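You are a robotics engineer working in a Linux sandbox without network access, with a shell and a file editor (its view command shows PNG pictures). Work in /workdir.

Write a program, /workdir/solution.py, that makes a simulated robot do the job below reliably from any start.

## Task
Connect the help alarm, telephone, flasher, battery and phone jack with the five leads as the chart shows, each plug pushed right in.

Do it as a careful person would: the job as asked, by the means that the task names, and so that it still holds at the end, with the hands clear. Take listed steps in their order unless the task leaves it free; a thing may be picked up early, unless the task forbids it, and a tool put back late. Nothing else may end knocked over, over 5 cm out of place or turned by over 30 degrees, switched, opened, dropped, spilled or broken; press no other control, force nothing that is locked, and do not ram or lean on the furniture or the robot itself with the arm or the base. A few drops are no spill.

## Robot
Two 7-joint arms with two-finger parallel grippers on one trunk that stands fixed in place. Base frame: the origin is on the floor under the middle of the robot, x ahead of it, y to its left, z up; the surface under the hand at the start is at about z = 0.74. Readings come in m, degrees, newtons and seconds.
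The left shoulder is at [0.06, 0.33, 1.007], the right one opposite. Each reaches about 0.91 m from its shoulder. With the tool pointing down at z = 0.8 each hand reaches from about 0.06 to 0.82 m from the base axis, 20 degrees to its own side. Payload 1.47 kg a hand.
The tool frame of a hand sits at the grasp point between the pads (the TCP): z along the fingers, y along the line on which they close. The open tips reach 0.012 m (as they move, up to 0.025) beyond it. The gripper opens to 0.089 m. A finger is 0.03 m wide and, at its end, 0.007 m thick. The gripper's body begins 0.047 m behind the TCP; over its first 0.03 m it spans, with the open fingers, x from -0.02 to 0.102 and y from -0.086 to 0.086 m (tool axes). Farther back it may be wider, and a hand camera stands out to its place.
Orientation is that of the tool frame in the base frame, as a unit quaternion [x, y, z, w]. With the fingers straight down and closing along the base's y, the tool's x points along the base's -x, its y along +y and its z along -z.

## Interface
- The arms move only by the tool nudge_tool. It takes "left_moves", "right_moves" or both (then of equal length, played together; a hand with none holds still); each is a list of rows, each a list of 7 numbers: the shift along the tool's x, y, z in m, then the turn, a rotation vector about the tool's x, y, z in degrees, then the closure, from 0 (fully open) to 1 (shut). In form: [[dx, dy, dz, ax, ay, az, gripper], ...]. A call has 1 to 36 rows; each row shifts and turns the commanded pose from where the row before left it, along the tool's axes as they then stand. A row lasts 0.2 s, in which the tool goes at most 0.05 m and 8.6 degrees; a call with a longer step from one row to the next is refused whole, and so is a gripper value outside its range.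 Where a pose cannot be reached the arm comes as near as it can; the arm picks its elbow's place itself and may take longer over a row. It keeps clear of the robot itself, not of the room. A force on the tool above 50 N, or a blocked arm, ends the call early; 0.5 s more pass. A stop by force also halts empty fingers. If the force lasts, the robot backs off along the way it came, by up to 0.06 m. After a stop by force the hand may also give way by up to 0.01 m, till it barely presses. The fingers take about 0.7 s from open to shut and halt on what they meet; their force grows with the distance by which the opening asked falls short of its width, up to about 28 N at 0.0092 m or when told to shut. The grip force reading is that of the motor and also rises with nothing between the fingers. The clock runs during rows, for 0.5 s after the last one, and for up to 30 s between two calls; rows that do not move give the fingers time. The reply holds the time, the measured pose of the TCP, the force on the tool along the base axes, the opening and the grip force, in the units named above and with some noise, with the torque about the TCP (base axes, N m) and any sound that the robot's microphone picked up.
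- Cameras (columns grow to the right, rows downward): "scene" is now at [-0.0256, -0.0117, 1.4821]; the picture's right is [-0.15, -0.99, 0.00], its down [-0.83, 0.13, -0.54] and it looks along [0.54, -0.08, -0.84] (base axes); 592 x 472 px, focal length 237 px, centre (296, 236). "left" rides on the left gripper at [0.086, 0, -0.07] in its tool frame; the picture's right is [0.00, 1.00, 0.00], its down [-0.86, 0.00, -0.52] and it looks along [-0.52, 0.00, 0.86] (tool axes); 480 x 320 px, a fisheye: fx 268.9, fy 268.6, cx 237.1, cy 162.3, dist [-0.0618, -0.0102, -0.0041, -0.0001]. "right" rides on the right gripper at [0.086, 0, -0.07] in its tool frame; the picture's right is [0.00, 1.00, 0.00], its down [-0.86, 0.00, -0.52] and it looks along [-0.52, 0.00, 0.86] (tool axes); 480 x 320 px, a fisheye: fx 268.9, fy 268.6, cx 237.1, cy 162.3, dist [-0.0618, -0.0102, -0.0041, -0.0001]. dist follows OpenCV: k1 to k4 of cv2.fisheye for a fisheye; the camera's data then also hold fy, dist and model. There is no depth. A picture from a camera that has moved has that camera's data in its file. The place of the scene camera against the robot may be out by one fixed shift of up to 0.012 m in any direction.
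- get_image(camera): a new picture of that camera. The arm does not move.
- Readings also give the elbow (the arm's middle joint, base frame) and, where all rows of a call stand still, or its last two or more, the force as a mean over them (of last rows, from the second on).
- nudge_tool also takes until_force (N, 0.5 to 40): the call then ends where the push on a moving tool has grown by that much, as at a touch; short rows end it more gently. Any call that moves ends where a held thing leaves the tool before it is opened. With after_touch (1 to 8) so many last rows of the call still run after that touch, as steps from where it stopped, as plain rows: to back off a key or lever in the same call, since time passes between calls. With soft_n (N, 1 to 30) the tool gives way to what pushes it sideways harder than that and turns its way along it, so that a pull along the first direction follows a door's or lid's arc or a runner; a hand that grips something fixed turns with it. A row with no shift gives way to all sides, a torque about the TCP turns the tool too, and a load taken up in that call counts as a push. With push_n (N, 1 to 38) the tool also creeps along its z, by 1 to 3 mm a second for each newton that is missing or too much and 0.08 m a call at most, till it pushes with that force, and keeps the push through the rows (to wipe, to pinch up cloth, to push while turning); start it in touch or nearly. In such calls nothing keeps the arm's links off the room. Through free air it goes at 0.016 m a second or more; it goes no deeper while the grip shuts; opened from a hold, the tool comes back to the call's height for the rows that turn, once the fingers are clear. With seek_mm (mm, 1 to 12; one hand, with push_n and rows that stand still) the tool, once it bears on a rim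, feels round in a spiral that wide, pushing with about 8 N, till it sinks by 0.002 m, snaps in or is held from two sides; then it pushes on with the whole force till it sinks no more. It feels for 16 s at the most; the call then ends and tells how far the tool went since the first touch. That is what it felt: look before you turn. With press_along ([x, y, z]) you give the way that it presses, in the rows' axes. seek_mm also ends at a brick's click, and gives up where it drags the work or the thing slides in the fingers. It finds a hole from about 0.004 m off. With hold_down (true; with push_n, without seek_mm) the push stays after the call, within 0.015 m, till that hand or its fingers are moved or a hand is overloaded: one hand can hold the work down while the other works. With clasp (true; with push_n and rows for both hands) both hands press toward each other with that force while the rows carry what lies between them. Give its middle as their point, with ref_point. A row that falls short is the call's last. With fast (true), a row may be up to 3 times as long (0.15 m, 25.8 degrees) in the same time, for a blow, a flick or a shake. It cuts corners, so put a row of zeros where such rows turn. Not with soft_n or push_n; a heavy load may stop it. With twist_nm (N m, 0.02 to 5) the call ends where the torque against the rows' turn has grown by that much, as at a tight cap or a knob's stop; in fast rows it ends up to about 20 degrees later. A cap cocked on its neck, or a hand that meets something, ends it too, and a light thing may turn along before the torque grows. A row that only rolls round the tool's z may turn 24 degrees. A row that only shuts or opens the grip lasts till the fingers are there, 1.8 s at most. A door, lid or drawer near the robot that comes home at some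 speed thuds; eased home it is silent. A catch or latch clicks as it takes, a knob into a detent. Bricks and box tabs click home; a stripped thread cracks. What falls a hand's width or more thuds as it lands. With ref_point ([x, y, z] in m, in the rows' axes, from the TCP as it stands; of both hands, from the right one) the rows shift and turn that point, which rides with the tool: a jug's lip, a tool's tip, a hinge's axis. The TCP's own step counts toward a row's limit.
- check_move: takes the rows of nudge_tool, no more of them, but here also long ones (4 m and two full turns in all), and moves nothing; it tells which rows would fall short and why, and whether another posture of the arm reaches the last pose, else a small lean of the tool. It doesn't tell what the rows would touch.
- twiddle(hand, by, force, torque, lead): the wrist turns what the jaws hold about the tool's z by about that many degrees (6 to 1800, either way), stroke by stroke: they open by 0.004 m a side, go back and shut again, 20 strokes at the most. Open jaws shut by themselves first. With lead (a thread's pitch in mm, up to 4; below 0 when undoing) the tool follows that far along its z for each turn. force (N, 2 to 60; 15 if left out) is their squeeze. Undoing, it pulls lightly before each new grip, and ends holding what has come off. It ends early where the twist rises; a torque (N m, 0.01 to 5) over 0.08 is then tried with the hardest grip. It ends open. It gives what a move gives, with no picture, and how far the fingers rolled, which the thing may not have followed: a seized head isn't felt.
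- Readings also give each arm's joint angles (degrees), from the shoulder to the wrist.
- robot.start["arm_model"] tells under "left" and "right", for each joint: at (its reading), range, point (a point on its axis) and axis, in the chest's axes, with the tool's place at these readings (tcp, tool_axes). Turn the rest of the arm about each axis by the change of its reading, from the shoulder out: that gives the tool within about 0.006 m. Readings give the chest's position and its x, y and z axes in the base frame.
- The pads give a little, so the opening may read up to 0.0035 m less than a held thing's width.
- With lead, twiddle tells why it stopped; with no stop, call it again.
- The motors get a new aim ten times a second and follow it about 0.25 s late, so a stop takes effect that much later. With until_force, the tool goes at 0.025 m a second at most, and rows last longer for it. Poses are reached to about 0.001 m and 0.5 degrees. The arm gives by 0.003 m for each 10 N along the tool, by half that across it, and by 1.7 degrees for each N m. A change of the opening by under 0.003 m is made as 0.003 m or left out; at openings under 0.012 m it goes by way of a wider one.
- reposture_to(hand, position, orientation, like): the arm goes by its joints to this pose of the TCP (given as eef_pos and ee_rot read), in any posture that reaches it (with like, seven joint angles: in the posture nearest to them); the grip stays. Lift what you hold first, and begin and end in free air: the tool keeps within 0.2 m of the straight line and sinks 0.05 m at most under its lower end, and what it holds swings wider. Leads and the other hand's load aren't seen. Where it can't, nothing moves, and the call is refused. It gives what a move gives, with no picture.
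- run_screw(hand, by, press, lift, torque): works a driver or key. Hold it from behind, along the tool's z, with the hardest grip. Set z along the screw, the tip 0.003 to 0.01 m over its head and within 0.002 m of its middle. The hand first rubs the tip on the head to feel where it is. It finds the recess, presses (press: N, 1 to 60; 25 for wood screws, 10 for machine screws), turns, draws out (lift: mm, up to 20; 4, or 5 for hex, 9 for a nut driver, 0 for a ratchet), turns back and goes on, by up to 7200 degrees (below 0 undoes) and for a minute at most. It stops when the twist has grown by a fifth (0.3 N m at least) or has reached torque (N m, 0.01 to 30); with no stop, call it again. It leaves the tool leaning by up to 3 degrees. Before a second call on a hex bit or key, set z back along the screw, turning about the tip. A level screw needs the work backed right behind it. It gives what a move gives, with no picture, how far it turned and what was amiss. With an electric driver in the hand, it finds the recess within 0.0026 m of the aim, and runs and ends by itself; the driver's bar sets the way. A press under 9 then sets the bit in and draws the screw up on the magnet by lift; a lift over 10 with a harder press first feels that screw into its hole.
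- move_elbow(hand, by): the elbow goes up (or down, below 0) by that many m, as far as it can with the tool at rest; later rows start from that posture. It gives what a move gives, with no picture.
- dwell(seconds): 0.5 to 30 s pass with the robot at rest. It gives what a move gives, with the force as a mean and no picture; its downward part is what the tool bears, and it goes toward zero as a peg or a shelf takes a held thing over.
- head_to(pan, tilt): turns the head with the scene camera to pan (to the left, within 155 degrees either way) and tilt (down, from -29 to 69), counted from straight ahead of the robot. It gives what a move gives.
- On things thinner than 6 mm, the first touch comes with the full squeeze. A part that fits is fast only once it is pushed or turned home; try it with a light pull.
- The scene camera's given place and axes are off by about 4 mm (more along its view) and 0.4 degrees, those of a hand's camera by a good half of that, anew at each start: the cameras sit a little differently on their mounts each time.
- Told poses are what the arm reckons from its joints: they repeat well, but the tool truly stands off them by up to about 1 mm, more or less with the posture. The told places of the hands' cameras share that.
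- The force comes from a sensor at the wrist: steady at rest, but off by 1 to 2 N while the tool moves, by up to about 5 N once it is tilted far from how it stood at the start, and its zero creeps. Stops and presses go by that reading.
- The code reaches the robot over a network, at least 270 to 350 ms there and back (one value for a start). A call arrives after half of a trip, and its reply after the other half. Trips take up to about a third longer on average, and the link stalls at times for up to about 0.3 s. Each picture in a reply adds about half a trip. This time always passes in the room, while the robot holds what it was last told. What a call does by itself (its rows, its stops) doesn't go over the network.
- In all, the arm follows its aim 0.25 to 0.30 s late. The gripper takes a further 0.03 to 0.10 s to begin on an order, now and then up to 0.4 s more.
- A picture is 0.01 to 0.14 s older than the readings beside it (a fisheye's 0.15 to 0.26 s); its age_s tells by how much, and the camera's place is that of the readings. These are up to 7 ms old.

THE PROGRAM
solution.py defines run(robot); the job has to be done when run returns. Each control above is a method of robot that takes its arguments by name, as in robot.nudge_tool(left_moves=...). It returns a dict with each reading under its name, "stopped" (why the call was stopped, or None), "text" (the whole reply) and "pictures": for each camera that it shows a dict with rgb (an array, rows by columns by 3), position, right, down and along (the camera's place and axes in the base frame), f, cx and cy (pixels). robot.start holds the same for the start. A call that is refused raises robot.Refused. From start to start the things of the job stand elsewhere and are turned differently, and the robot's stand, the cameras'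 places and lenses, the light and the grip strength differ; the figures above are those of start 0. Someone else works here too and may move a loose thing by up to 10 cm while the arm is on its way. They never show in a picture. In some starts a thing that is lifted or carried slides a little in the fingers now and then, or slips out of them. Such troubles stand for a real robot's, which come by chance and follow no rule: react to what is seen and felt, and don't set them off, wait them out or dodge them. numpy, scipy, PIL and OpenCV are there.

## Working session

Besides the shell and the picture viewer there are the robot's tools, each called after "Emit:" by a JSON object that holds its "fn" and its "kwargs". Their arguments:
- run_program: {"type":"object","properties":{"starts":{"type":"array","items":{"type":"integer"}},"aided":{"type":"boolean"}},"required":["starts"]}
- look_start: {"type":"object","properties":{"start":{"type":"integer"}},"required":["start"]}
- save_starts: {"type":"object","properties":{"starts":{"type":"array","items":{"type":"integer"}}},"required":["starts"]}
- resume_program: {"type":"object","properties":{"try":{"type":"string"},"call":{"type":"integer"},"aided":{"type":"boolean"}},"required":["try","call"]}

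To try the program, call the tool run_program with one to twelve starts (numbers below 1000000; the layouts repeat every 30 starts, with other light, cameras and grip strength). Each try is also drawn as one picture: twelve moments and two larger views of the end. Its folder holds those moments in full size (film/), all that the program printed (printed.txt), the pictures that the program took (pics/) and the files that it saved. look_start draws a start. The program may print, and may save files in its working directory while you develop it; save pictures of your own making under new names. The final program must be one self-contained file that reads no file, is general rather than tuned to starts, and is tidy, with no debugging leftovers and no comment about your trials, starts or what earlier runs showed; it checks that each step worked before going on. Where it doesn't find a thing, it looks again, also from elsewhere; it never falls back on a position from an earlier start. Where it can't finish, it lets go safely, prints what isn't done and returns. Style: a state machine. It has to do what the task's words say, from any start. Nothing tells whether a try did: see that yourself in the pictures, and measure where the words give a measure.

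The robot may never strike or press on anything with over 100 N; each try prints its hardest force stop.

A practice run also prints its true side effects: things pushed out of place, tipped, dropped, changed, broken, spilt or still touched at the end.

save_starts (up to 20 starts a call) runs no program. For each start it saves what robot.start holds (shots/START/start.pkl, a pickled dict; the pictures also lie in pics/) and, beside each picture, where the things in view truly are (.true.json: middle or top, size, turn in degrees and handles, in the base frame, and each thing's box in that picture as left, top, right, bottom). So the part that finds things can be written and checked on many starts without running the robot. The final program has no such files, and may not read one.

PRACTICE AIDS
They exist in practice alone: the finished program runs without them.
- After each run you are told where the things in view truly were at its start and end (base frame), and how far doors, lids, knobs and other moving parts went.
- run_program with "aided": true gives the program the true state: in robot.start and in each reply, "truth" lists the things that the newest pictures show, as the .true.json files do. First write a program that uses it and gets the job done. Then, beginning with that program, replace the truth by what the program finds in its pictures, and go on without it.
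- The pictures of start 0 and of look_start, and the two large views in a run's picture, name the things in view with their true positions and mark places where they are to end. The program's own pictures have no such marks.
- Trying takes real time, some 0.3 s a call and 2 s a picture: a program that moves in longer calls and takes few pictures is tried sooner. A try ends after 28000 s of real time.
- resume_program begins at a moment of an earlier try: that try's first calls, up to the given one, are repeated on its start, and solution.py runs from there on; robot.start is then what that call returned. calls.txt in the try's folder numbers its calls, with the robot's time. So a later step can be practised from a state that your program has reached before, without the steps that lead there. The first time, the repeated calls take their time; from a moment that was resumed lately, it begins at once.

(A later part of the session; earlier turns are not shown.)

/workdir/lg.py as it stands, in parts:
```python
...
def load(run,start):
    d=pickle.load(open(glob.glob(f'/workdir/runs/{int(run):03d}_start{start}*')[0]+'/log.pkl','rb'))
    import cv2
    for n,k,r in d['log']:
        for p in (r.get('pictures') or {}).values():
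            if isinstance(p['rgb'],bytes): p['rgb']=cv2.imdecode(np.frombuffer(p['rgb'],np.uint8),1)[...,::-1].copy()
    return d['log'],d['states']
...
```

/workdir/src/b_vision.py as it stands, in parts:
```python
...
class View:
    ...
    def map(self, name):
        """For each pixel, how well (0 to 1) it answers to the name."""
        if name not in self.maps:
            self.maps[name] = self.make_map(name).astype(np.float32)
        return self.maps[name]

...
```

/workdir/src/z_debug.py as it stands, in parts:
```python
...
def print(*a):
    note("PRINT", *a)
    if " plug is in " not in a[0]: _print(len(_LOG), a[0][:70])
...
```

```bash
cd /workdir && tail -c +29001 src/e_job.py
```

```text
   note("centre", 1000 * local(task.hold, plug), plug[2] - task.hold[2], score, colour_share(view, task.colour, plug))
            if colour_share(view, task.colour, plug) < 0.4:
                raise self.missing("between the fingers")
            error = max(abs(forward - 0.0005), abs(left) / 2) - (0.003 if score >= PLAIN_OUTLINE else 0.008)
            if not 0 < error < most:
                return error <= 0
            aside = shifted(arm.pose, left * leftward(task.hold[2]))
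            arm.go(aside, shifted(aside, forward * ahead(task.hold[2])), step=0.004, until_force=GUARD + 1)
            task.hold[:2] = plug[:2]

    def check_grip(self):
        task, opening = self.task, self.task.arm.opening
        least = task.kind.width - 0.0012 if task.grip in FIRM_GRIPS else EMPTY
        most = 0.0055 if task.grip in CORD_GRIPS else task.kind.width + (0.0012 if task.rest is None else 0.0055)
        if not least < opening < most:
            task.held &= opening > EMPTY
            raise Setback(f"the fingers do not hold the {task.colour} plug alone ({opening:.4f} m)")

    def roll(self):
        """Tip the hand like the plug, grip and come upright; a wrong width means that it is tipped the other way."""
        task, arm = self.task, self.task.arm
        angle = self.tipped[task.end] = np.copysign(np.interp(arm.opening, *ON_EDGE), self.tipped.get(task.end, 1))
        tipped, upright = edge_grasp(task.hold, task.grip, angle)
        way = [upright, shifted(tipped, 0.003 * UP)]
        note("roll", angle, arm.can_follow(way))
        if arm.can_follow(way):
            arm.set_fingers(0.022)
            arm.go(*way, until_force=GUARD + 2)
            arm.move(tipped, step=0.001, until_force=GUARD)
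            arm.set_fingers(0)
            note("rolled", arm.opening)
            task.held, task.raised = abs(arm.opening - task.kind.width) < 0.0012, EDGE_RAISE * abs(angle)
            if not task.held:
                self.tipped[task.end] = -angle
                arm.set_fingers(0.022)
            arm.go(*way[::-1], until_force=GUARD + 2)
        if not task.held:
            raise Setback(f"the {task.colour} plug stands on edge")
        return State.CARRY

    def carry(self):
        """Draw the plug back from under any cord that lies on its nose, then take it to its goal."""
        task, arm = self.task, self.task.arm
        lifted, back = shifted(arm.pose, 0.005 * UP), np.clip(0.022 - task.landing.along, 0.022, 0.040)
        tied = arm.move(lifted, shifted(lifted, -back * ahead(task.hold[2])), until_force=GUARD)["stopped"]
        if tied and task.grip in CORD_GRIPS and task.raised < CORD_WIDTH / 2:
            return State.REPINCH
        for pose, joints in task.swings:
            arm.go(*self.way_to(pose), until_force=GUARD)
            arm.swing_elbow(joints)
            note("! swing", np.degrees(arm.joints - joints).round())
        route = self.way_to(shifted(self.goal_pose(task.end, task.rest, task.grip), task.raised * UP))
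        arm.go(*(route if task.rest is None else route[:-1]), until_force=GUARD)
        self.check_grip()
        return State.ALIGN if task.rest is None else State.LAY

    def repinch(self):
        """Put both cords down again and take only the upper one."""
        task, arm = self.task, self.task.arm
        down = shifted(grasp_pose(task.hold, task.grip), 0.001 * UP)
        arm.move(down, step=0.004, until_force=GUARD + 2)
        arm.set_fingers(0.012)
        task.held = False
        arm.go(shifted(down, (CORD_WIDTH - 0.001) * UP))
        return State.PICK

    def way_to(self, goal):
        task = self.task
        route = carry_route(task.arm.pose, goal, self.faces, nose_reach(task.colour, task.grip))
        if route is None or not task.arm.can_follow(route):
            raise Setback(f"the {task.arm.name} arm has no way on")
        return route

    def lay(self):
        self.count_try()
        self.put_down()
        return State.SURVEY

    def put_down(self):
        task, arm = self.task, self.task.arm
        down = at_height(arm.pose, grasp_pose(task.hold, task.grip).position[2] + task.raised + 0.001)
        if not arm.move(shifted(down, 0.012 * UP), until_force=GUARD)["stopped"]:
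            arm.move(down, step=0.0025, until_force=GUARD - 1)
        self.let_go(0.044)
        self.failures[task.end] = 0

    def let_go(self, opening, back=0.0):
        """Open the fingers, draw back and rise; a cord that clings to them is given slack until it drops off."""
        arm = self.task.arm
        arm.set_fingers(max(opening, arm.opening))
        self.task.held = False
        if back:
            arm.nudge(-back * self.socket_axes()[0])
        self.lift_helper()
        for _ in range(6):
            if arm.rise(until_force=GUARD):
                break
            note("! clinging")
            slack = shifted(arm.pose, 0.03 * ahead(self.row[2]))
            if arm.pose.position[2] > TABLE + 0.08:
                arm.set_fingers(0.014)
            if clear_of_devices([slack], self.faces, 0.04):
                arm.move(slack, until_force=GUARD)

    # ---- ALIGN, HOLD, PUSH, BACK_OFF, REGRIP, SEAT, RELEASE

    def sighting_pose(self, gap=STAND_OFF):
        task = self.task
        face, (left, up, tilt) = self.faces[task.end[0]], SEARCH[task.misses]
        shoulder = spot(face, -gap, socket_of(task.end).side, SOCKET_AXIS)
        pose = turned(self.goal_pose(task.end, None, task.grip, gap), shoulder, -tilt * leftward(face[2]))
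        return shifted(pose, left * leftward(face[2]) + (up + task.raised + 0.0004) * UP)

    def align(self):
        task, arm, name = self.task, self.task.arm, self.task.end[0]
        for _ in range(4):
            face, score = sight_socket(arm.look(), name, task.end[1], self.faces[name], self.taken(name))
            note("align", face - self.faces[name], score)
            if score < PLAIN_HOLE:
                self.unsure.add(name)
                raise Setback(f"{task.end[1]} of the {name} is no longer where it was seen")
            self.faces[name] = face
            if np.linalg.norm(self.sighting_pose().position - arm.pose.position) < 0.004:
                break
            arm.go(self.sighting_pose(), until_force=GUARD)
        self.check_grip()
        if task.device.holds and not task.helped:
            return State.HOLD
        task.mouth, task.zero, task.touch, task.peak = self.sighting_pose(task.kind.nose), arm.force, np.inf, 0.0
        arm.go(self.sighting_pose(task.kind.nose + 0.003), step=0.006)
        self.rig.snapped = False
        return State.PUSH

    def hold(self):
        task, helper = self.task, self.rig.other(self.task.arm)
        task.helped = True
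        plugging = task.arm.chain.swept(task.arm.joints, [task.arm.pose, self.sighting_pose(0)])
        ways = ((route, joints) for route, joints in self.ways_to_hold(helper, task.end)
                if arms_pass(plugging, helper.chain.swept(joints, route)))
        for route, joints in islice(ways, 6):
            with suppress(Setback):
                if self.press_down(helper, route, joints):
                    return State.ALIGN
            note("! hold failed")
            self.lift_helper()
        print(f"HOLD: the {helper.name} hand found no hold on the {task.end[0]}")
        return State.ALIGN

    def press_down(self, helper, route, joints):
        """Press straight down on a device and a little towards the plug; says whether the finger tips bear it."""
        helper.enter(route[0], joints)
        self.helper = helper
        helper.aim_fingers(0)
        helper.go(route[1], shifted(route[2], 0.005 * UP), step=0.02)
        zero, zero_torque, wanted = helper.force, helper.torque, HOLD_FORCE * UP + 4 * self.socket_axes()[0]
        helper.press(-0.008 * UP, step=0.0014)
        for _ in range(6):
            missing = wanted - (helper.force - zero)
            note("hold", helper.force - zero, 1000 * (helper.pose.position - route[2].position), 1000 * helper.strain)
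            if np.linalg.norm(missing) < 4 or np.linalg.norm(helper.pose.position - route[2].position) > 0.012:
                break
            if not helper.press(-0.8 * helper.give(missing), step=0.005):
                break
        about_tips = helper.torque - zero_torque - np.cross(helper.pose.axes @ TIP_EDGE, helper.force - zero)
        note("held", 1000 * local(self.faces[self.task.end[0]], route[2].position + route[2].axes @ TIP_EDGE), about_tips)
        return (helper.force - zero)[2] > 0.7 * HOLD_FORCE and np.linalg.norm(about_tips) < 0.4

    def lift_helper(self):
        if self.helper:
            helper, self.helper = self.helper, None
            helper.relax()
            over, lean = shifted(helper.pose, 0.05 * UP), helper.pose.axes[:, 2] * (1, 1, 0)
            helper.move(over, at_height(shifted(over, -0.14 * lean / np.linalg.norm(lean)), ENTRY), step=0.02)

    def socket_axes(self):
        yaw = self.faces[self.task.end[0]][2]
        return np.array([ahead(yaw), leftward(yaw), UP])

    def load(self):
        """How hard the plug is pushed in, is pushed to the left by its socket, and bears down."""
        return self.socket_axes() @ (self.task.arm.force - self.task.zero) * (-1, 1, 1)

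    def offset(self):
        """How far the nose is past the socket's mouth, to the left of it and over it."""
        return self.socket_axes() @ (self.task.arm.pose.position - self.task.mouth.position)

    def step_in(self):
        """Push a little further and give way sideways; bear down on a device that is not held and might slide."""
        task, (push, side, down), offset = self.task, self.load(), self.offset()
        note("push", *(1000 * offset), push, side, down, self.rig.snapped)
        if offset[0] < 0 and push < 1:
            return task.arm.press(((0.002, 0, 0) - offset) @ self.socket_axes(), step=0.002)
        wanted = push + (11 if offset[0] > task.kind.nose + 0.003 else 6) - task.device.friction
        most = 0 if self.helper or offset[0] < 0.002 or push < 2.5 else 16 if task.kind.keyed else 5
        step = (0.002 if offset[0] < 0.003 or push > 30 else 0.003, 0.0002 * side,
                np.clip(0.00035 * (down - np.clip(wanted, 0, most)), -0.0025, 0.0015))
        return task.arm.press(step @ self.socket_axes())

    def push(self):
        task, (push, _, down), (depth, _, height) = self.task, self.load(), self.offset()
        if self.rig.snapped:
            return State.SEAT
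        task.peak = max(task.peak, push)
        task.touch = min(task.touch, depth if push > 1.5 else np.inf)
        on_rim = push > 13 and depth < task.touch + 0.0012
        if on_rim or (depth > 0.010 and task.peak < 1.5):
            return State.BACK_OFF
        if height < -0.003:
            return State.REGRIP if down > 3 else State.BACK_OFF
        hardest = 32 + 3 * task.regrips if task.regrips or depth < 0.006 else 21 if task.kind.keyed else 26
        if (push < hardest and depth < task.kind.nose + 0.008 and self.step_in()) or self.rig.snapped:
            return State.PUSH
        return State.REGRIP if depth > 0.006 else State.BACK_OFF

    def back_off(self):
        task, (depth, _, _) = self.task, self.offset()
        note("push", *(1000 * self.offset()), *self.load(), False)
        task.arm.relax()
        task.arm.nudge(-(STAND_OFF - task.kind.nose + depth) * self.socket_axes()[0], step=0.006)
        if depth < 0.005 and task.peak < 1.5 and self.helper:       # the arms are in each other's way
            self.lift_helper()
            return State.ALIGN
        while depth < 0.005 and task.misses + 1 < len(SEARCH):
            task.misses += 1
            if task.arm.can_follow([self.sighting_pose(), self.sighting_pose(0)]):
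                return State.ALIGN
        raise Setback(f"the {task.colour} plug did not find its socket")

    def regrip(self):
        """Let the plug set itself straight in the socket, and take it anew."""
        task, arm, inward = self.task, self.task.arm, self.socket_axes()[0]
        note("push", *(1000 * self.offset()), *self.load(), False)
        arm.relax()
        task.regrips += 1
        if task.regrips == 3:
            return State.RELEASE
        arm.set_fingers(arm.opening + 0.008)
        task.held = False
        back = np.clip(self.offset()[0] - (task.kind.nose - 0.003), 0.001, 0.007)
        arm.move(at_height(shifted(arm.pose, -back * inward), task.mouth.position[2] - 0.002))
        task.mouth, task.zero, task.touch = shifted(arm.pose, -(task.kind.nose - 0.003) * inward), arm.force, 0.0
        arm.set_fingers(0)
        self.check_grip()
        task.held = True
        return State.PUSH

    def seat(self):
        start = depth = self.offset()[0]
        while self.step_in() and depth + 0.0007 < self.offset()[0] < start + 0.0035:
            depth = self.offset()[0]
            if self.load()[0] > self.task.peak + 4:
                break
        note("push", *(1000 * self.offset()), *self.load(), True)
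        self.task.arm.relax()
        return State.RELEASE

    def release(self):
        task = self.task
        self.pushed.add(task.end)
        self.home.add(task.end)
        self.doubtful = self.doubtful - {task.end} if self.rig.snapped else self.doubtful | {task.end}
        self.let_go(0.026, back=0.003)
        print(f"the {task.colour} plug is in {task.end[1]} of the {task.end[0]}")
        return State.SURVEY

    # ---- RECOVER, FINISH

    def recover(self):
        task = self.task
        self.lift_helper()
        if not task:
            for arm in self.rig.in_turn():
                arm.retire()
        elif task.held:
            self.carry_back()
            self.put_down()
        elif task.arm.pose.position[2] < TABLE + 0.08:
            self.let_go(min(0.031, task.arm.opening + 0.014))
        return State.SURVEY

    def carry_back(self):
        """Take the held plug over a bare place, or else over where it lay."""
        task = self.task
        for rest in [*self.resting_places(task.loose)[:60], task.hold]:
            with suppress(Setback):
                task.arm.move(*self.way_to(grasp_pose(rest, task.grip))[:-1], until_force=GUARD + 1)
                return

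    def finish(self):
        for arm in self.rig.arms:
            arm.rise()

    def report(self):
        for colour, ends in CHART.items():
            for end in ends:
                if end not in self.home:
                    print(f"not done: the {colour} lead is not in {end[1]} of the {end[0]}")
                elif end in self.doubtful:
                    print(f"in doubt: the {colour} plug did not snap into {end[1]} of the {end[0]}")


def run(robot):
    Job(robot).run()
```

```bash
cd /workdir; cat src/z_debug.py | head -70; cat mkres.py; grep -n "def carry_route" -A22 src/d_geo.py; grep -n "def clear_of_devices" -A14 src/d_geo.py; grep -n "def grasp_pose" -A10 src/d_geo.py; grep -n "^FIRM_GRIPS\|^CORD_GRIPS\|^Grip\|^CARRY" -A1 src/d_geo.py; grep -l clinging runs/*/printed.txt | wc -l; python3 - <<'E'
L=[l.split() for l in open('/workdir/runs/043_start399/calls.txt')]
for n in (15,47,102,146,189,223,265,313):
    print(n,[round(float(L[k][1])-float(L[k-1][1]),1) for k in range(n,n+4)])
E
```

```text
# ---- DEBUG
import pickle as _pk, time as _tm, traceback as _tb
np.set_printoptions(suppress=True, precision=4, linewidth=220)
_LOG, _NOTES = [], open("notes.txt", "w")
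def _fmt(x):
    if isinstance(x, (float, np.floating)): return "%.2f" % x if abs(x) > 0.1 else "%.4f" % x
    if isinstance(x, (list, tuple)): return "[" + " ".join(map(_fmt, x)) + "]"
    return str(x)
def note(*a):
    _NOTES.write("  %d " % len(_LOG) + " ".join(map(_fmt, a)) + "\n"); _NOTES.flush()
_print = print
def print(*a):
    note("PRINT", *a)
    if " plug is in " not in a[0]: _print(len(_LOG), a[0][:70])
def _pack(r):
    enc = lambda im: cv2.imencode(".jpg", im[..., ::-1], [cv2.IMWRITE_JPEG_QUALITY, 94, cv2.IMWRITE_JPEG_SAMPLING_FACTOR, cv2.IMWRITE_JPEG_SAMPLING_FACTOR_444])[1].tobytes()
    return {**r, "pictures": {c: {**p, "rgb": enc(p["rgb"])} for c, p in (r.get("pictures") or {}).items()}}
class _Robot:
    def __init__(s, r): s.r, s.start, s.Refused = r, r.start, r.Refused; _LOG.append(("start", {}, _pack(r.start)))
    def __getattr__(s, n):
        def f(**k):
            try: r = getattr(s.r, n)(**k)
            except s.Refused as e:
                _LOG.append((n, k, {"refused": str(e)})); note("! refused", n, str(e)[:150]); raise
            _LOG.append((n, k, _pack(r)))
            if r.get("stopped") or r.get("heard"): note("!", n, r.get("stopped"), r.get("heard"))
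            return r
        return f
_STATES = []
def _wrap(name):
    g = getattr(Job, name)
    def f(self):
        t = self.task
        snap = dict(faces={k: v.copy() for k, v in self.faces.items()}, home=set(self.home), row=self.row.copy(),
                    mounts={a.name: a.mount for a in self.rig.arms},
                    task=t and dict(colour=t.colour, end=t.end, plug=t.plug.copy(), hold=t.hold.copy(), landing=t.landing and tuple(t.landing), rest=t.rest, arm=t.arm.name, grip=tuple(t.grip), misses=t.misses))
        if name == "push" and _STATES[-1][0] == "push": return g(self)
        _STATES.append((name, len(_LOG), snap))
        _NOTES.write("%s call %d t %.0f real %.0f %s\n" % (name.upper(), len(_LOG), self.rig.readings["t"], _tm.time() - _T0,
                     "" if name != "hover" else " ".join(map(_fmt, (t.colour, t.end, t.arm.name, t.plug, t.rest, tuple(t.grip), t.cost, len(t.swings), np.degrees(t.joints).round())))))
        if LIMIT and len(self.home) >= LIMIT and name == "survey": return None
        return g(self)
    setattr(Job, name, f)
for _s in State: _wrap(_s.name.lower())
_T0 = _tm.time()
def run(robot):
    job = None
    try:
        job = Job(_Robot(robot)); job.run()
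    except Exception:
        _print(_tb.format_exc()[-900:]); note(_tb.format_exc())
    finally:
        _pk.dump(dict(log=_LOG, states=_STATES), open("log.pkl", "wb"))
        _print("home", len(job.home), "calls", len(_LOG), "real %.0f" % (_tm.time() - _T0))
"""mkres.py run start call code : solution.py that takes up the logged job at a call"""
import sys,pickle,subprocess,numpy as np
from lg import load
run,s,i,code=int(sys.argv[1]),int(sys.argv[2]),int(sys.argv[3]),sys.argv[4]
L,S=load(run,s); sn=[x for x in S if x[1]<=i+1][-1][2]
subprocess.run(['./build.sh',sys.argv[5] if len(sys.argv)>5 else '0'])
def plain(x):
    if isinstance(x,np.ndarray): return 'np.array(%r)'%x.tolist()
    if isinstance(x,dict): return '{'+','.join('%r:%s'%(k,plain(v)) for k,v in x.items())+'}'
    return repr(x)
src=open('solution.py').read()
src=src.replace('job = Job(_Robot(robot)); job.run()','job = _resume(robot); job.run()').replace('        state = State.SURVEY\n        while','        state = self.first\n        while')
src+=f'''
def _resume(robot):
    r=_Robot(robot); r.start=dict(r.start,arm_model={plain(L[0][2]['arm_model'])}); r.start["chest position"]={L[0][2]['chest position']}
    J=Job(r); sn={plain(sn)}
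    J.faces=sn['faces']; J.home=set(sn['home']); J.pushed=set(J.home); J.row=J.rig.left.chain.row=J.rig.right.chain.row=sn['row']
    for a in J.rig.arms: a.mount=sn['mounts'][a.name]; a.aim_fingers(a.opening if a.opening>0.017 else 0)
    t=sn['task']; _STATES.append(('resume',0,sn)); J.first=State.SURVEY
    if t: J.task=task=Task(t['colour'],t['end'],t['plug'],J.seat_at(t['end']),t['rest'],t['hold'],Grip(*t['grip']),getattr(J.rig,t['arm']),None,[],0,t['landing'] and Grip(*t['landing']))
    {code}
    return J
'''
open('solution.py','w').write(src)
97:def carry_route(start, end, faces, nose):
98-    """Waypoints that lift a plug, take it across clear of the devices and end at a pose."""
99-    height = TABLE + CARRY_HEIGHT + TIP - PLUG_AXIS
100-    lifted, over = at_height(start, height), at_height(end, height)
101-    back = -ahead(np.mean([face[2] for face in faces.values()]))
102-    for detour in (0.0, 0.025, 0.05, 0.09, 0.14):
103-        route = [lifted, shifted(lifted, back * detour), shifted(over, back * detour), over]
104-        if clear_of_devices(trace(route, 0.012, 8)[2:-1] or [over], faces, nose):
105-            return [lifted, over, end] if detour == 0 else route + [end]
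106-    return None
107-
108-
109-def in_legs(route, count):
110-    """A route cut into so many legs along the stretch on which the hand goes farthest."""
111-    lengths = [np.linalg.norm((end.position - start.position)[:2]) for start, end in zip(route, route[1:])]
112-    cut = np.argmax(lengths) + 1
113-    stops = trace(route[cut - 1:cut + 1], max(lengths) / count + 1e-6, np.inf)[:-1]
114-    parts = [route[:cut], *([stop] for stop in stops), route[cut:]]
115-    return [first + second for first, second in zip(parts, parts[1:])]
116-
117-
118-def press_routes(face, device, socket, side):
119-    """Ways for a hand's shut fingers down onto a device's top behind a socket, from the hand's own side."""
82:def clear_of_devices(poses, faces, nose=0.0, margin=0.006):
83-    """Whether the hand, with a plug's nose ahead of its fingers, keeps off the devices at all poses."""
84-    corners = np.vstack([HAND, TIP_EDGE - (nose, 0, 0)])
85-    points = np.vstack([pose.position + corners @ pose.axes.T for pose in poses])
86-    heights = points[:, 2] - TABLE
87-    for name, face in faces.items():
88-        device = DEVICES[name]
89-        forward, left = local(face, points).T
90-        within = (np.abs(left) < device.width / 2 + margin) & (forward < device.depth + margin)
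91-        if (within & (forward > -margin) & (heights < device.height + margin)).any() or \
92-                (within & (forward > 0.010 - margin) & (heights < device.peak + margin)).any():
93-            return False
94-    return True
95-
96-
43:def grasp_pose(plug, grip):
44-    return holding(spot(plug, BODY / 2, 0, PLUG_AXIS), plug[2], grip)
45-
46-
47-def edge_grasp(plug, grip, angle):
48-    """The hand's pose round the upper half of a plug that is tipped by an angle, and with that plug set upright."""
49-    lift = 0.0045 * np.sin(np.radians(2 * abs(angle)))
50-    upright = shifted(grasp_pose(plug, grip), lift * UP + EDGE_RAISE * abs(angle) * (UP - ahead(plug[2])))
51-    return turned(upright, spot(plug, height=PLUG_AXIS + lift), angle * ahead(plug[2])), upright
52-
53-
10:CARRY_HEIGHT = 0.060    # of a carried plug's axis over the table
11-STAND_OFF = 0.032       # from a held plug's shoulder to the face, when the socket is sighted
--
16:Grip = namedtuple("Grip", "pitch along gap opening")
17:FIRM_GRIPS = [Grip(pitch, 0.0, 0.001, 0.031) for pitch in (7, 2, 13)]
18-# These only serve to draw a plug out to a better place: by its boot or body, with the
--
21:CORD_GRIPS = [Grip(0, along, 0.0008, 0.018) for along in (-0.036, -0.048, -0.060, -0.072, -0.088, -0.108, -0.128)]
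22-# Where a cord is in the way of a firm grip, the fingers come down so far forward of the plug's
0
15 [2.2, 2.4, 8.4, 0.4]
47 [1.9, 2.4, 13.3, 0.4]
102 [2.0, 2.4, 5.6, 0.4]
146 [2.2, 2.3, 14.0, 0.4]
189 [2.2, 2.4, 16.6, 0.3]
223 [1.9, 2.4, 12.6, 0.4]
265 [2.2, 2.9, 12.9, 0.3]
313 [2.2, 1.9, 3.2, 3.7]
```

```bash
cd /workdir && for f in $(grep -l clinging runs/03*/printed.txt | tail -5); do echo == $f; grep -m2 -B3 -A4 clinging $f | cut -c1-190; done; echo; for f in $(grep -l "^CARRY: the .* did not get" runs/03[4-9]*/printed.txt | tail -6); do echo == $f; grep -m1 -B3 -A4 "^CARRY: the .* did not get" $f | cut -c1-190; done
```

```text
== runs/038_start271/printed.txt
the red plug is in 12 V of the battery
the red plug is in POWER of the help alarm
the blue plug is in PHONE of the help alarm
CARRY: the left hand did not get where it was sent (stopped in row 5 (left hand): the arm was blocked (forearm on something outside); the commanded pose is now the measured one)
the grey plug is in LINE of the phone jack
the blue plug is in LINE of the telephone
== runs/038_start279/printed.txt
the blue plug is in PHONE of the help alarm
LAND: the left hand did not get where it was sent (stopped in row 9 (left hand): the force on the tool changed by as much as was asked; the commanded pose now lies on the row's line, as far 
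the grey plug is in LINE of the help alarm
CARRY: the left hand did not get where it was sent (stopped in row 11 (left hand): the force on the tool changed by as much as was asked; the commanded pose now lies on the row's line, as fa
the blue plug is in LINE of the telephone
== runs/038_start282/printed.txt
the yellow plug is in BELL of the help alarm
the red plug is in 12 V of the battery
the red plug is in POWER of the help alarm
CARRY: the right hand did not get where it was sent (stopped in row 2 (right hand): the force on the tool changed by as much as was asked; the commanded pose now lies on the row's line, as f
the grey plug is in LINE of the help alarm
the blue plug is in PHONE of the help alarm
the blue plug is in LINE of the telephone
the grey plug is in LINE of the phone jack
```

```bash
cd /workdir && cat lg.py | head -20; cat > t20.py <<'E'
import glob,pickle,numpy as np,re,sys
from multiprocessing import Pool
np.set_printoptions(suppress=True,precision=1,linewidth=200)
def one(f):
    out=[];dev=[]
    try: D=pickle.load(open(f,'rb'))
    except Exception: return out,dev
    L,S=D['log'],D['states']; zero=None
    for (name,a,sn),(nx,b,_) in zip(S,S[1:]):
        t=sn['task']
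        if not t: continue
        h=t['arm']
        def F(i):
            while 'left_eef_pos' not in L[i][2]: i-=1
            r=L[i][2]; return np.array(r.get(h+'_mean force',r[h+'_contact_force']),float),np.array(r[h+'_eef_pos'])
        if name=='land': zero=F(a-1)[0]
        if name=='carry' and nx=='align' and zero is not None: dev.append(F(b-1)[0]-zero)
        if name in('carry','recover','lay','release') and zero is not None:
            for i in range(a,b):
                if L[i][2].get('stopped') and 'force' in L[i][2]['stopped']:
                    f0,p0=F(i-1);f1,p1=F(i)
                    if name in('lay','recover') and (p1-p0)[2]<0 and np.linalg.norm((p1-p0)[:2])<0.003: continue
                    out.append('%s %d %s+%d>%s %s al%.0f mv%s f0%s f1%s'%(re.sub(r'runs/|_start|/.*log.pkl',' ',f),i,name,i-a,nx[:4],t['colour'][:3],1000*t['grip'][1],(1000*(p1-p0)).round().astype(int),f0-zero,f1-zero))
    return out,dev
fs=sorted(glob.glob('runs/02[6-9]*/**/log.pkl',recursive=True)+glob.glob('runs/03*/**/log.pkl',recursive=True)); print(len(fs))
with Pool(4) as p: R=p.map(one,fs)
o=[l for r in R for l in r[0]]; print(len(o)); print('\n'.join(re.sub(' +',' ',l) for l in o[-60:]))
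d=np.array([x for r in R for x in r[1]]); print(len(d),np.percentile(np.linalg.norm(d,axis=1),[50,90,99,100]),np.percentile(np.linalg.norm(d[:,:2],axis=1),[50,90,99,100]))
E
OMP_NUM_THREADS=1 timeout 200 python3 t20.py
```

```text
import pickle,glob,sys,numpy as np
np.set_printoptions(suppress=True,precision=4,linewidth=200)
def load(run,start):
    d=pickle.load(open(glob.glob(f'/workdir/runs/{int(run):03d}_start{start}*')[0]+'/log.pkl','rb'))
    import cv2
    for n,k,r in d['log']:
        for p in (r.get('pictures') or {}).values():
            if isinstance(p['rgb'],bytes): p['rgb']=cv2.imdecode(np.frombuffer(p['rgb'],np.uint8),1)[...,::-1].copy()
    return d['log'],d['states']
def show(L,a,b,hs=('left','right')):
    for i in range(a,min(b,len(L))):
        n,k,r=L[i]
        if 't' not in r or 'left_eef_pos' not in r: print(i,n,k if n=='get_image' else r.get('refused')); continue
        print(i,n[:6],'t',r['t'],{x:y for x,y in k.items() if 'moves' not in x and x not in('position','orientation','like','press_along')},*[f"{h[0]} {r[h+'_eef_pos']} F {r.get(h+'_mean force',r[h+'_contact_force'])} w {r[h+'_width']}" for h in hs],(r['stopped'] or '')[:70],r.get('heard',''))
if __name__=='__main__':
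    L,S=load(*sys.argv[1:3]); show(L,int(sys.argv[3]),int(sys.argv[4]),sys.argv[5:] or ('left','right'))
67
99
 028 148 456 recover+4>surv gre al-25 mv[ 1 0 46] f0[ 3.3 -4. 0.8] f1[ 4.8 -3.2 -1.4]
 028 148 482 carry+1>reco gre al0 mv[ 2 27 43] f0[-0.2 0.1 -0. ] f1[ 0.7 -3. -0.4]
 028 148 483 recover+0>surv gre al0 mv[5 4 0] f0[ 0.7 -3. -0.4] f1[ 1. -3.8 -0.2]
 028 148 511 carry+1>reco gre al0 mv[ 1 0 31] f0[ 1.7 -0.1 0.2] f1[ 3.6 -0. -1.1]
 028 148 512 recover+0>surv gre al0 mv[ 1 5 13] f0[ 3.6 -0. -1.1] f1[ 3.1 -2.7 -1.6]
 028 151 304 carry+0>reco yel al0 mv[-3 0 6] f0[ 0.5 -0.3 0.2] f1[ 1.8 -1.1 0.2]
 028 151 305 carry+1>reco yel al0 mv[ 2 3 41] f0[ 1.8 -1.1 0.2] f1[-0.6 -0.3 0.2]
 028 151 306 recover+0>surv yel al0 mv[16 14 3] f0[-0.6 -0.3 0.2] f1[-0.7 0.8 0.3]
 028 151 334 carry+1>reco yel al0 mv[ 64 120 46] f0[-0.5 -0.3 0. ] f1[-0.1 -1.6 -0.2]
 029 141 316 carry+1>reco bla al0 mv[ 6 -79 47] f0[ 0.1 -0.1 -0.1] f1[ 1.4 2.3 -0.9]
 029 141 317 recover+0>surv bla al0 mv[-8 2 -1] f0[ 1.4 2.3 -0.9] f1[ 3. 2.9 -0.8]
 029 145 214 carry+1>reco bla al20 mv[-93 -57 47] f0[-0.1 -0.2 -0.1] f1[ 1.3 0.1 -0.5]
 029 145 219 recover+4>surv bla al20 mv[ 1 0 79] f0[ 0. -0.8 -0.1] f1[ 1.9 0.4 -1.1]
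 029 170 189 carry+0>alig red al0 mv[-19 5 6] f0[ 0.4 -0.3 0.1] f1[ 3.5 -1.8 0.4]
 030 188 18 recover+1>surv bla al0 mv[ 1 1 68] f0[1.5 0.1 0.4] f1[ 2.8 0.8 -1.2]
 030 188 70 carry+0>reco bla al20 mv[-5 6 6] f0[ 0. -0.1 0.2] f1[ 1.5 -1.7 -0. ]
 030 188 71 carry+1>reco bla al20 mv[21 19 43] f0[ 1.5 -1.7 -0. ] f1[ 2.3 -3.9 -0.9]
 031 159 312 recover+1>surv gre al0 mv[ 0 1 69] f0[ 1.5 -3. 0.8] f1[-0.3 -0.2 0.7]
 031 178 696 carry+0>reco bla al-48 mv[-2 0 5] f0[-0.3 -0.1 0.4] f1[-0.9 -0.3 -0.4]
 031 178 697 carry+1>reco bla al-48 mv[ 1 0 12] f0[-0.9 -0.3 -0.4] f1[ 0.9 0.3 -1.1]
 031 178 698 recover+0>surv bla al-48 mv[0 0 5] f0[ 0.9 0.3 -1.1] f1[-0.3 0.5 -1. ]
 031 178 746 carry+0>reco bla al-60 mv[-3 0 5] f0[ 0.4 -0. -0.1] f1[-3.6 -0.5 -0.4]
 031 178 747 carry+1>reco bla al-60 mv[ 2 0 18] f0[-3.6 -0.5 -0.4] f1[ 0.6 0.3 -0.7]
 031 178 748 recover+0>surv bla al-60 mv[0 0 4] f0[ 0.6 0.3 -0.7] f1[-0.8 -0.3 -0.7]
 031 178 783 carry+0>reco bla al-60 mv[-3 0 5] f0[ 0.5 0.5 -0. ] f1[0.3 0.6 0. ]
 031 178 784 carry+1>reco bla al-60 mv[1 0 6] f0[0.3 0.6 0. ] f1[ 2.1 1. -1.2]
 031 178 785 recover+0>surv bla al-60 mv[0 1 8] f0[ 2.1 1. -1.2] f1[ 0.4 1.1 -1.3]
 031 178 813 carry+1>reco bla al-48 mv[-6 5 48] f0[1.2 0.6 0.2] f1[ 2.1 0.9 -1.1]
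 031 178 814 recover+0>surv bla al-48 mv[-5 -9 0] f0[ 2.1 0.9 -1.1] f1[ 1.2 -0.4 -1.1]
 031 178 818 recover+4>surv bla al-48 mv[ 1 0 44] f0[ 1.6 -0.9 0.5] f1[ 3.7 -0.8 -1.2]
 031 178 843 carry+1>reco bla al0 mv[-29 34 46] f0[ 0.2 -0.1 0.1] f1[ 2. -1.3 -0.6]
 031 178 844 recover+0>surv bla al0 mv[-1 14 -1] f0[ 2. -1.3 -0.6] f1[ 3.9 -1.8 -1.1]
 031 178 879 carry+0>reco bla al-88 mv[-3 -1 6] f0[ 0.2 -0.2 0.1] f1[1.8 0.9 0.7]
 031 178 880 carry+1>reco bla al-88 mv[ 0 1 37] f0[1.8 0.9 0.7] f1[ 2.2 0.4 -1. ]
 031 178 881 recover+0>surv bla al-88 mv[1 0 5] f0[ 2.2 0.4 -1. ] f1[ 3.1 0.9 -1.3]
 031 178 900 carry+0>reco bla al-88 mv[-2 0 6] f0[-0.3 -0.1 0. ] f1[ 1.4 0.6 -0. ]
 031 178 901 carry+1>reco bla al-88 mv[ 1 0 35] f0[ 1.4 0.6 -0. ] f1[ 4. 1.4 -2. ]
 031 178 902 recover+0>surv bla al-88 mv[2 1 8] f0[ 4. 1.4 -2. ] f1[ 3.7 1.4 -2.3]
 031 178 929 carry+0>reco bla al-48 mv[-1 0 5] f0[-0.1 0.1 0.2] f1[ 0.5 0.4 -0.2]
 031 178 930 carry+1>reco bla al-48 mv[ 0 0 10] f0[ 0.5 0.4 -0.2] f1[ 1.7 0.9 -1.4]
 031 178 931 recover+0>surv bla al-48 mv[0 0 3] f0[ 1.7 0.9 -1.4] f1[ 3.5 1.5 -2.4]
 035 178 85 carry+0>side bla al-48 mv[-4 -1 5] f0[-0.2 -0.1 0.1] f1[-5.6 -1.5 -0.7]
 035 178 106 carry+0>side bla al-60 mv[-5 0 6] f0[-0.2 0.1 -0.3] f1[ 0.9 -0. -0.4]
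 035 178 127 carry+0>side bla al-36 mv[-2 0 4] f0[-0.4 0.8 0.1] f1[-2.7 0.9 -0.9]
 035 178 162 carry+0>side bla al-72 mv[-4 0 5] f0[ 0.5 0.3 -0. ] f1[ 1.3 0.7 -0.6]
 035 178 297 carry+0>side bla al-60 mv[-10 0 6] f0[0.2 0.4 0.3] f1[1.3 1.3 0.6]
 035 178 334 carry+0>side bla al-60 mv[-11 -3 6] f0[ 0.1 0. -0.2] f1[2.2 0.7 0. ]
 035 178 416 carry+0>side bla al-60 mv[-8 -5 6] f0[ 0.5 -0.5 0.3] f1[ 0.4 -0.5 -0.4]
 036 178 40 recover+1>surv bla al0 mv[ 1 0 34] f0[2.2 0.6 0.2] f1[ 4. 1.3 -1. ]
 036 178 59 recover+1>surv bla al0 mv[ 0 -1 35] f0[2.3 0.2 0.4] f1[ 2.2 0.4 -0.7]
 036 178 82 carry+0>reco bla al20 mv[-3 1 4] f0[ 0.8 0.1 -0.3] f1[-0. -0.3 -0.2]
 036 178 83 carry+1>reco bla al20 mv[-2 37 45] f0[-0. -0.3 -0.2] f1[ 0.8 -1.5 -0.9]
 036 178 84 recover+0>surv bla al20 mv[-3 2 0] f0[ 0.8 -1.5 -0.9] f1[ 0.4 -2.3 -0.5]
 036 178 88 recover+4>surv bla al20 mv[-2 -2 27] f0[ 2.5 -2.8 0.8] f1[ 1.1 -1.8 -0.5]
 036 178 111 recover+1>surv bla al0 mv[ 1 -1 28] f0[ 2.5 -1.3 0.1] f1[ 3.4 -1.2 -1.2]
 036 178 167 carry+0>lay bla al-72 mv[-28 -7 4] f0[-0.3 0.2 1.3] f1[ 1.5 -1.8 0.2]
 037 244 137 carry+0>reco red al0 mv[-6 0 5] f0[ 2.6 -0.4 1. ] f1[ 2.7 -1.4 -0.2]
 037 244 138 carry+1>reco red al0 mv[ 1 -1 37] f0[ 2.7 -1.4 -0.2] f1[ 2.7 -1.1 -1.3]
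 037 261 312 carry+1>reco bla al0 mv[ 7 -79 45] f0[ 0.4 -0.5 -0.1] f1[ 1.1 1.9 -1. ]
 037 261 313 recover+0>surv bla al0 mv[-5 1 1] f0[ 1.1 1.9 -1. ] f1[ 3. 2.6 -1.3]
610 [0.3 0.5 0.8 1.3] [0.2 0.4 0.7 1.3]
```

```bash
cd /workdir && grep -n "def rated_face" -B32 -A32 src/b_vision.py; grep -n "def row_of" -A10 src/*.py; cat ed.py; cat off.py | head -20; cat build.sh; nproc
```

```text
231-    return pattern + (socket_pattern(device, free, 1.0) if free else [])
232-
233-
234-def block_pattern(device):
235-    """A face of the right shade and width that stands on the wood, with the device's mark on top."""
236-    half = device.width / 2
237-    sides = np.linspace(-half + 0.006, half - 0.006, 8)
238-    shade, forward, left, height = device.mark
239-    return [("wood", on_face(sides, [-0.012]), 0.5),
240-            (device.shade, on_face(sides, [0.014, 0.026, 0.063]), 1.0),
241-            ("wood", on_face([-half - 0.011, half + 0.011], [0.0, 0.008]), 0.3),
242-            (shade, lattice(np.linspace(*forward, 3), np.linspace(*left, 4), [height]), 0.7)]
243-
244-
245-def box(pose, forward, left, height):
246-    return place(pose, lattice(forward, left, height))
247-
248-
249-def device_box(name, pose, margin=0.0):
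250-    device = DEVICES[name]
251-    half = device.width / 2 + margin + (0.018 if device.friction == FIXED else 0)
252-    return box(pose, [-margin, device.depth], [-half, half], [0, device.height])
253-
254-
255-def fit_face(view, name, pose, taken=(), needed=0.7):
256-    """The exact pose of a face that is known to within a centimetre, and the fit's score."""
257-    device = DEVICES[name]
258-    pose, _ = view.refine(face_pattern(device, 0.005, taken), pose, [(0.003, 2.5, 4), (0.0015, 1.2, 2)], needed)
259-    return view.refine(face_pattern(device, 0.002, taken), pose,
260-                       [(0.0008, 0.6, 3), (0.0003, 0.3, 2), (0.00012, 0.12, 2)], needed)
261-
262-
263:def rated_face(view, name, pose, taken=()):
264-    """Like fit_face, with a score for the whole device (about 3 or more if it is plainly there)."""
265-    device = DEVICES[name]
266-    pose, score = fit_face(view, name, pose, taken)
267-    no_holes = 0.4 if len(taken) == len(device.sockets) else 0.0
268-    return pose, 0.7 * score + no_holes + view.score(block_pattern(device), pose[None])[0]
269-
270-
271-def find_face(view, name, taken=()):
272-    """Search a whole view for a device's face; gives its pose and its score."""
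273-    device = DEVICES[name]
274-    cells = lattice(span(0.30, 0.95, 0.006), span(-0.70, 0.70, 0.007), [0])
275-    scores = view.score([("wood", on_face([-0.01, 0.01], [-0.012]), 0.5),
276-                         (device.shade, on_face([-0.012, 0.012], [0.014, 0.026]), 0.5)], cells)
277-    cells = cells[np.argsort(-scores)[:2000]]
278-    poses = (cells[:, None] + lattice([0], [0], span(-56, 56, 7))).reshape(-1, 3)
279-    scores = view.score(block_pattern(device), poses)
280-    finds = []
281-    for _ in range(3):
282-        guess = poses[scores.argmax()]
283-        scores[np.linalg.norm(poses[:, :2] - guess[:2], axis=1) < 0.015] = -1
284-        finds.append(rated_face(view, name, guess, taken))
285-    return max(finds, key=lambda find: find[1])
286-
287-
288-def row_of(faces):
289-    """The middle of the row of devices, whose ends are fixed to the table."""
290-    left, right = faces["phone jack"], faces["flasher"]
291-    return np.array([*(left + right)[:2] / 2, np.degrees(np.arctan2(right[0] - left[0], left[1] - right[1]))])
292-
293-
294-def sight_socket(view, name, label, face, taken):
295-    """A face's pose from close by, set sideways by the one hole; the score is that of the hole."""
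src/b_vision.py:288:def row_of(faces):
src/b_vision.py-289-    """The middle of the row of devices, whose ends are fixed to the table."""
src/b_vision.py-290-    left, right = faces["phone jack"], faces["flasher"]
src/b_vision.py-291-    return np.array([*(left + right)[:2] / 2, np.degrees(np.arctan2(right[0] - left[0], left[1] - right[1]))])
src/b_vision.py-292-
src/b_vision.py-293-
src/b_vision.py-294-def sight_socket(view, name, label, face, taken):
src/b_vision.py-295-    """A face's pose from close by, set sideways by the one hole; the score is that of the hole."""
src/b_vision.py-296-    device = DEVICES[name]
src/b_vision.py-297-    pattern = face_pattern(device, 0.002, taken) + socket_pattern(device, [device.sockets[label]], 1.0)
src/b_vision.py-298-    face, _ = view.refine(pattern, face, [(0.001, 0, 7), (0.0003, 0, 2), (0.00012, 0, 2)], 0.35)
def sub(f,a,b):
    s=open(f).read(); assert s.count(a)==1,(f,a,s.count(a)); open(f,'w').write(s.replace(a,b))
def cut(f,a,b,new):
    s=open(f).read(); assert s.count(a)==1,(f,a,s.count(a)); i=s.index(a); j=s.index(b,i) if b else len(s); open(f,'w').write(s[:i]+new+s[j:])
A,B,C,D,E,Z=['/workdir/src/'+x+'.py' for x in ('a_head','b_vision','c_arm','d_geo','e_job','z_debug')]
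from lg import *
import cv2,time
def note(*a): pass
for f in ('a_head','b_vision','c_arm','d_geo','e_job'): exec(open(f'/workdir/src/{f}.py').read())
def state_at(S,i): return [x for x in S if x[1]<=i][-1]
def view_at(L,S,i,mask=True):
    n,k,r=L[i]; h=k['camera']; j=i
    while 'left_eef_pos' not in L[j][2]: j-=1
    q=L[j][2]; sn=([x for x in S if x[1]>i] or S[-1:])[0][2]
    v=View(r['pictures'][h],np.array(q[h+'_eef_pos']),sn['mounts'][h],q[h+'_width'])
    if mask:
        J=Job.__new__(Job); J.faces=sn['faces']; J.home=state_at(S,i)[2]['home']; v=J.mask(v)
    return v
def loose(L,i,colour):
    return [np.array([*t['centre'][:2],t['yaw']+90]) for t in L[i][2].get('truth',[]) if t['name']==colour+' plug' and t['centre'][2]<0.76]
def hanging_at(S,i,colour): return [c for c in CHART if c!=colour and set(CHART[c])&state_at(S,i)[2]['home']]
def images(L,S,state): return [i for i,x in enumerate(L) if x[0]=='get_image' and state_at(S,i)[0]==state]
#!/bin/bash
# build.sh [LIMIT] : debug build ; build.sh final
cd /workdir
if [ "$1" = final ]; then cat src/[a-e]_*.py | grep -v '^ *note(' > solution.py
else cat src/[a-e]_*.py src/z_debug.py > solution.py; echo "LIMIT = ${1:-0}" >> solution.py; fi
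python3 -m py_compile solution.py && wc -l solution.py
2
```

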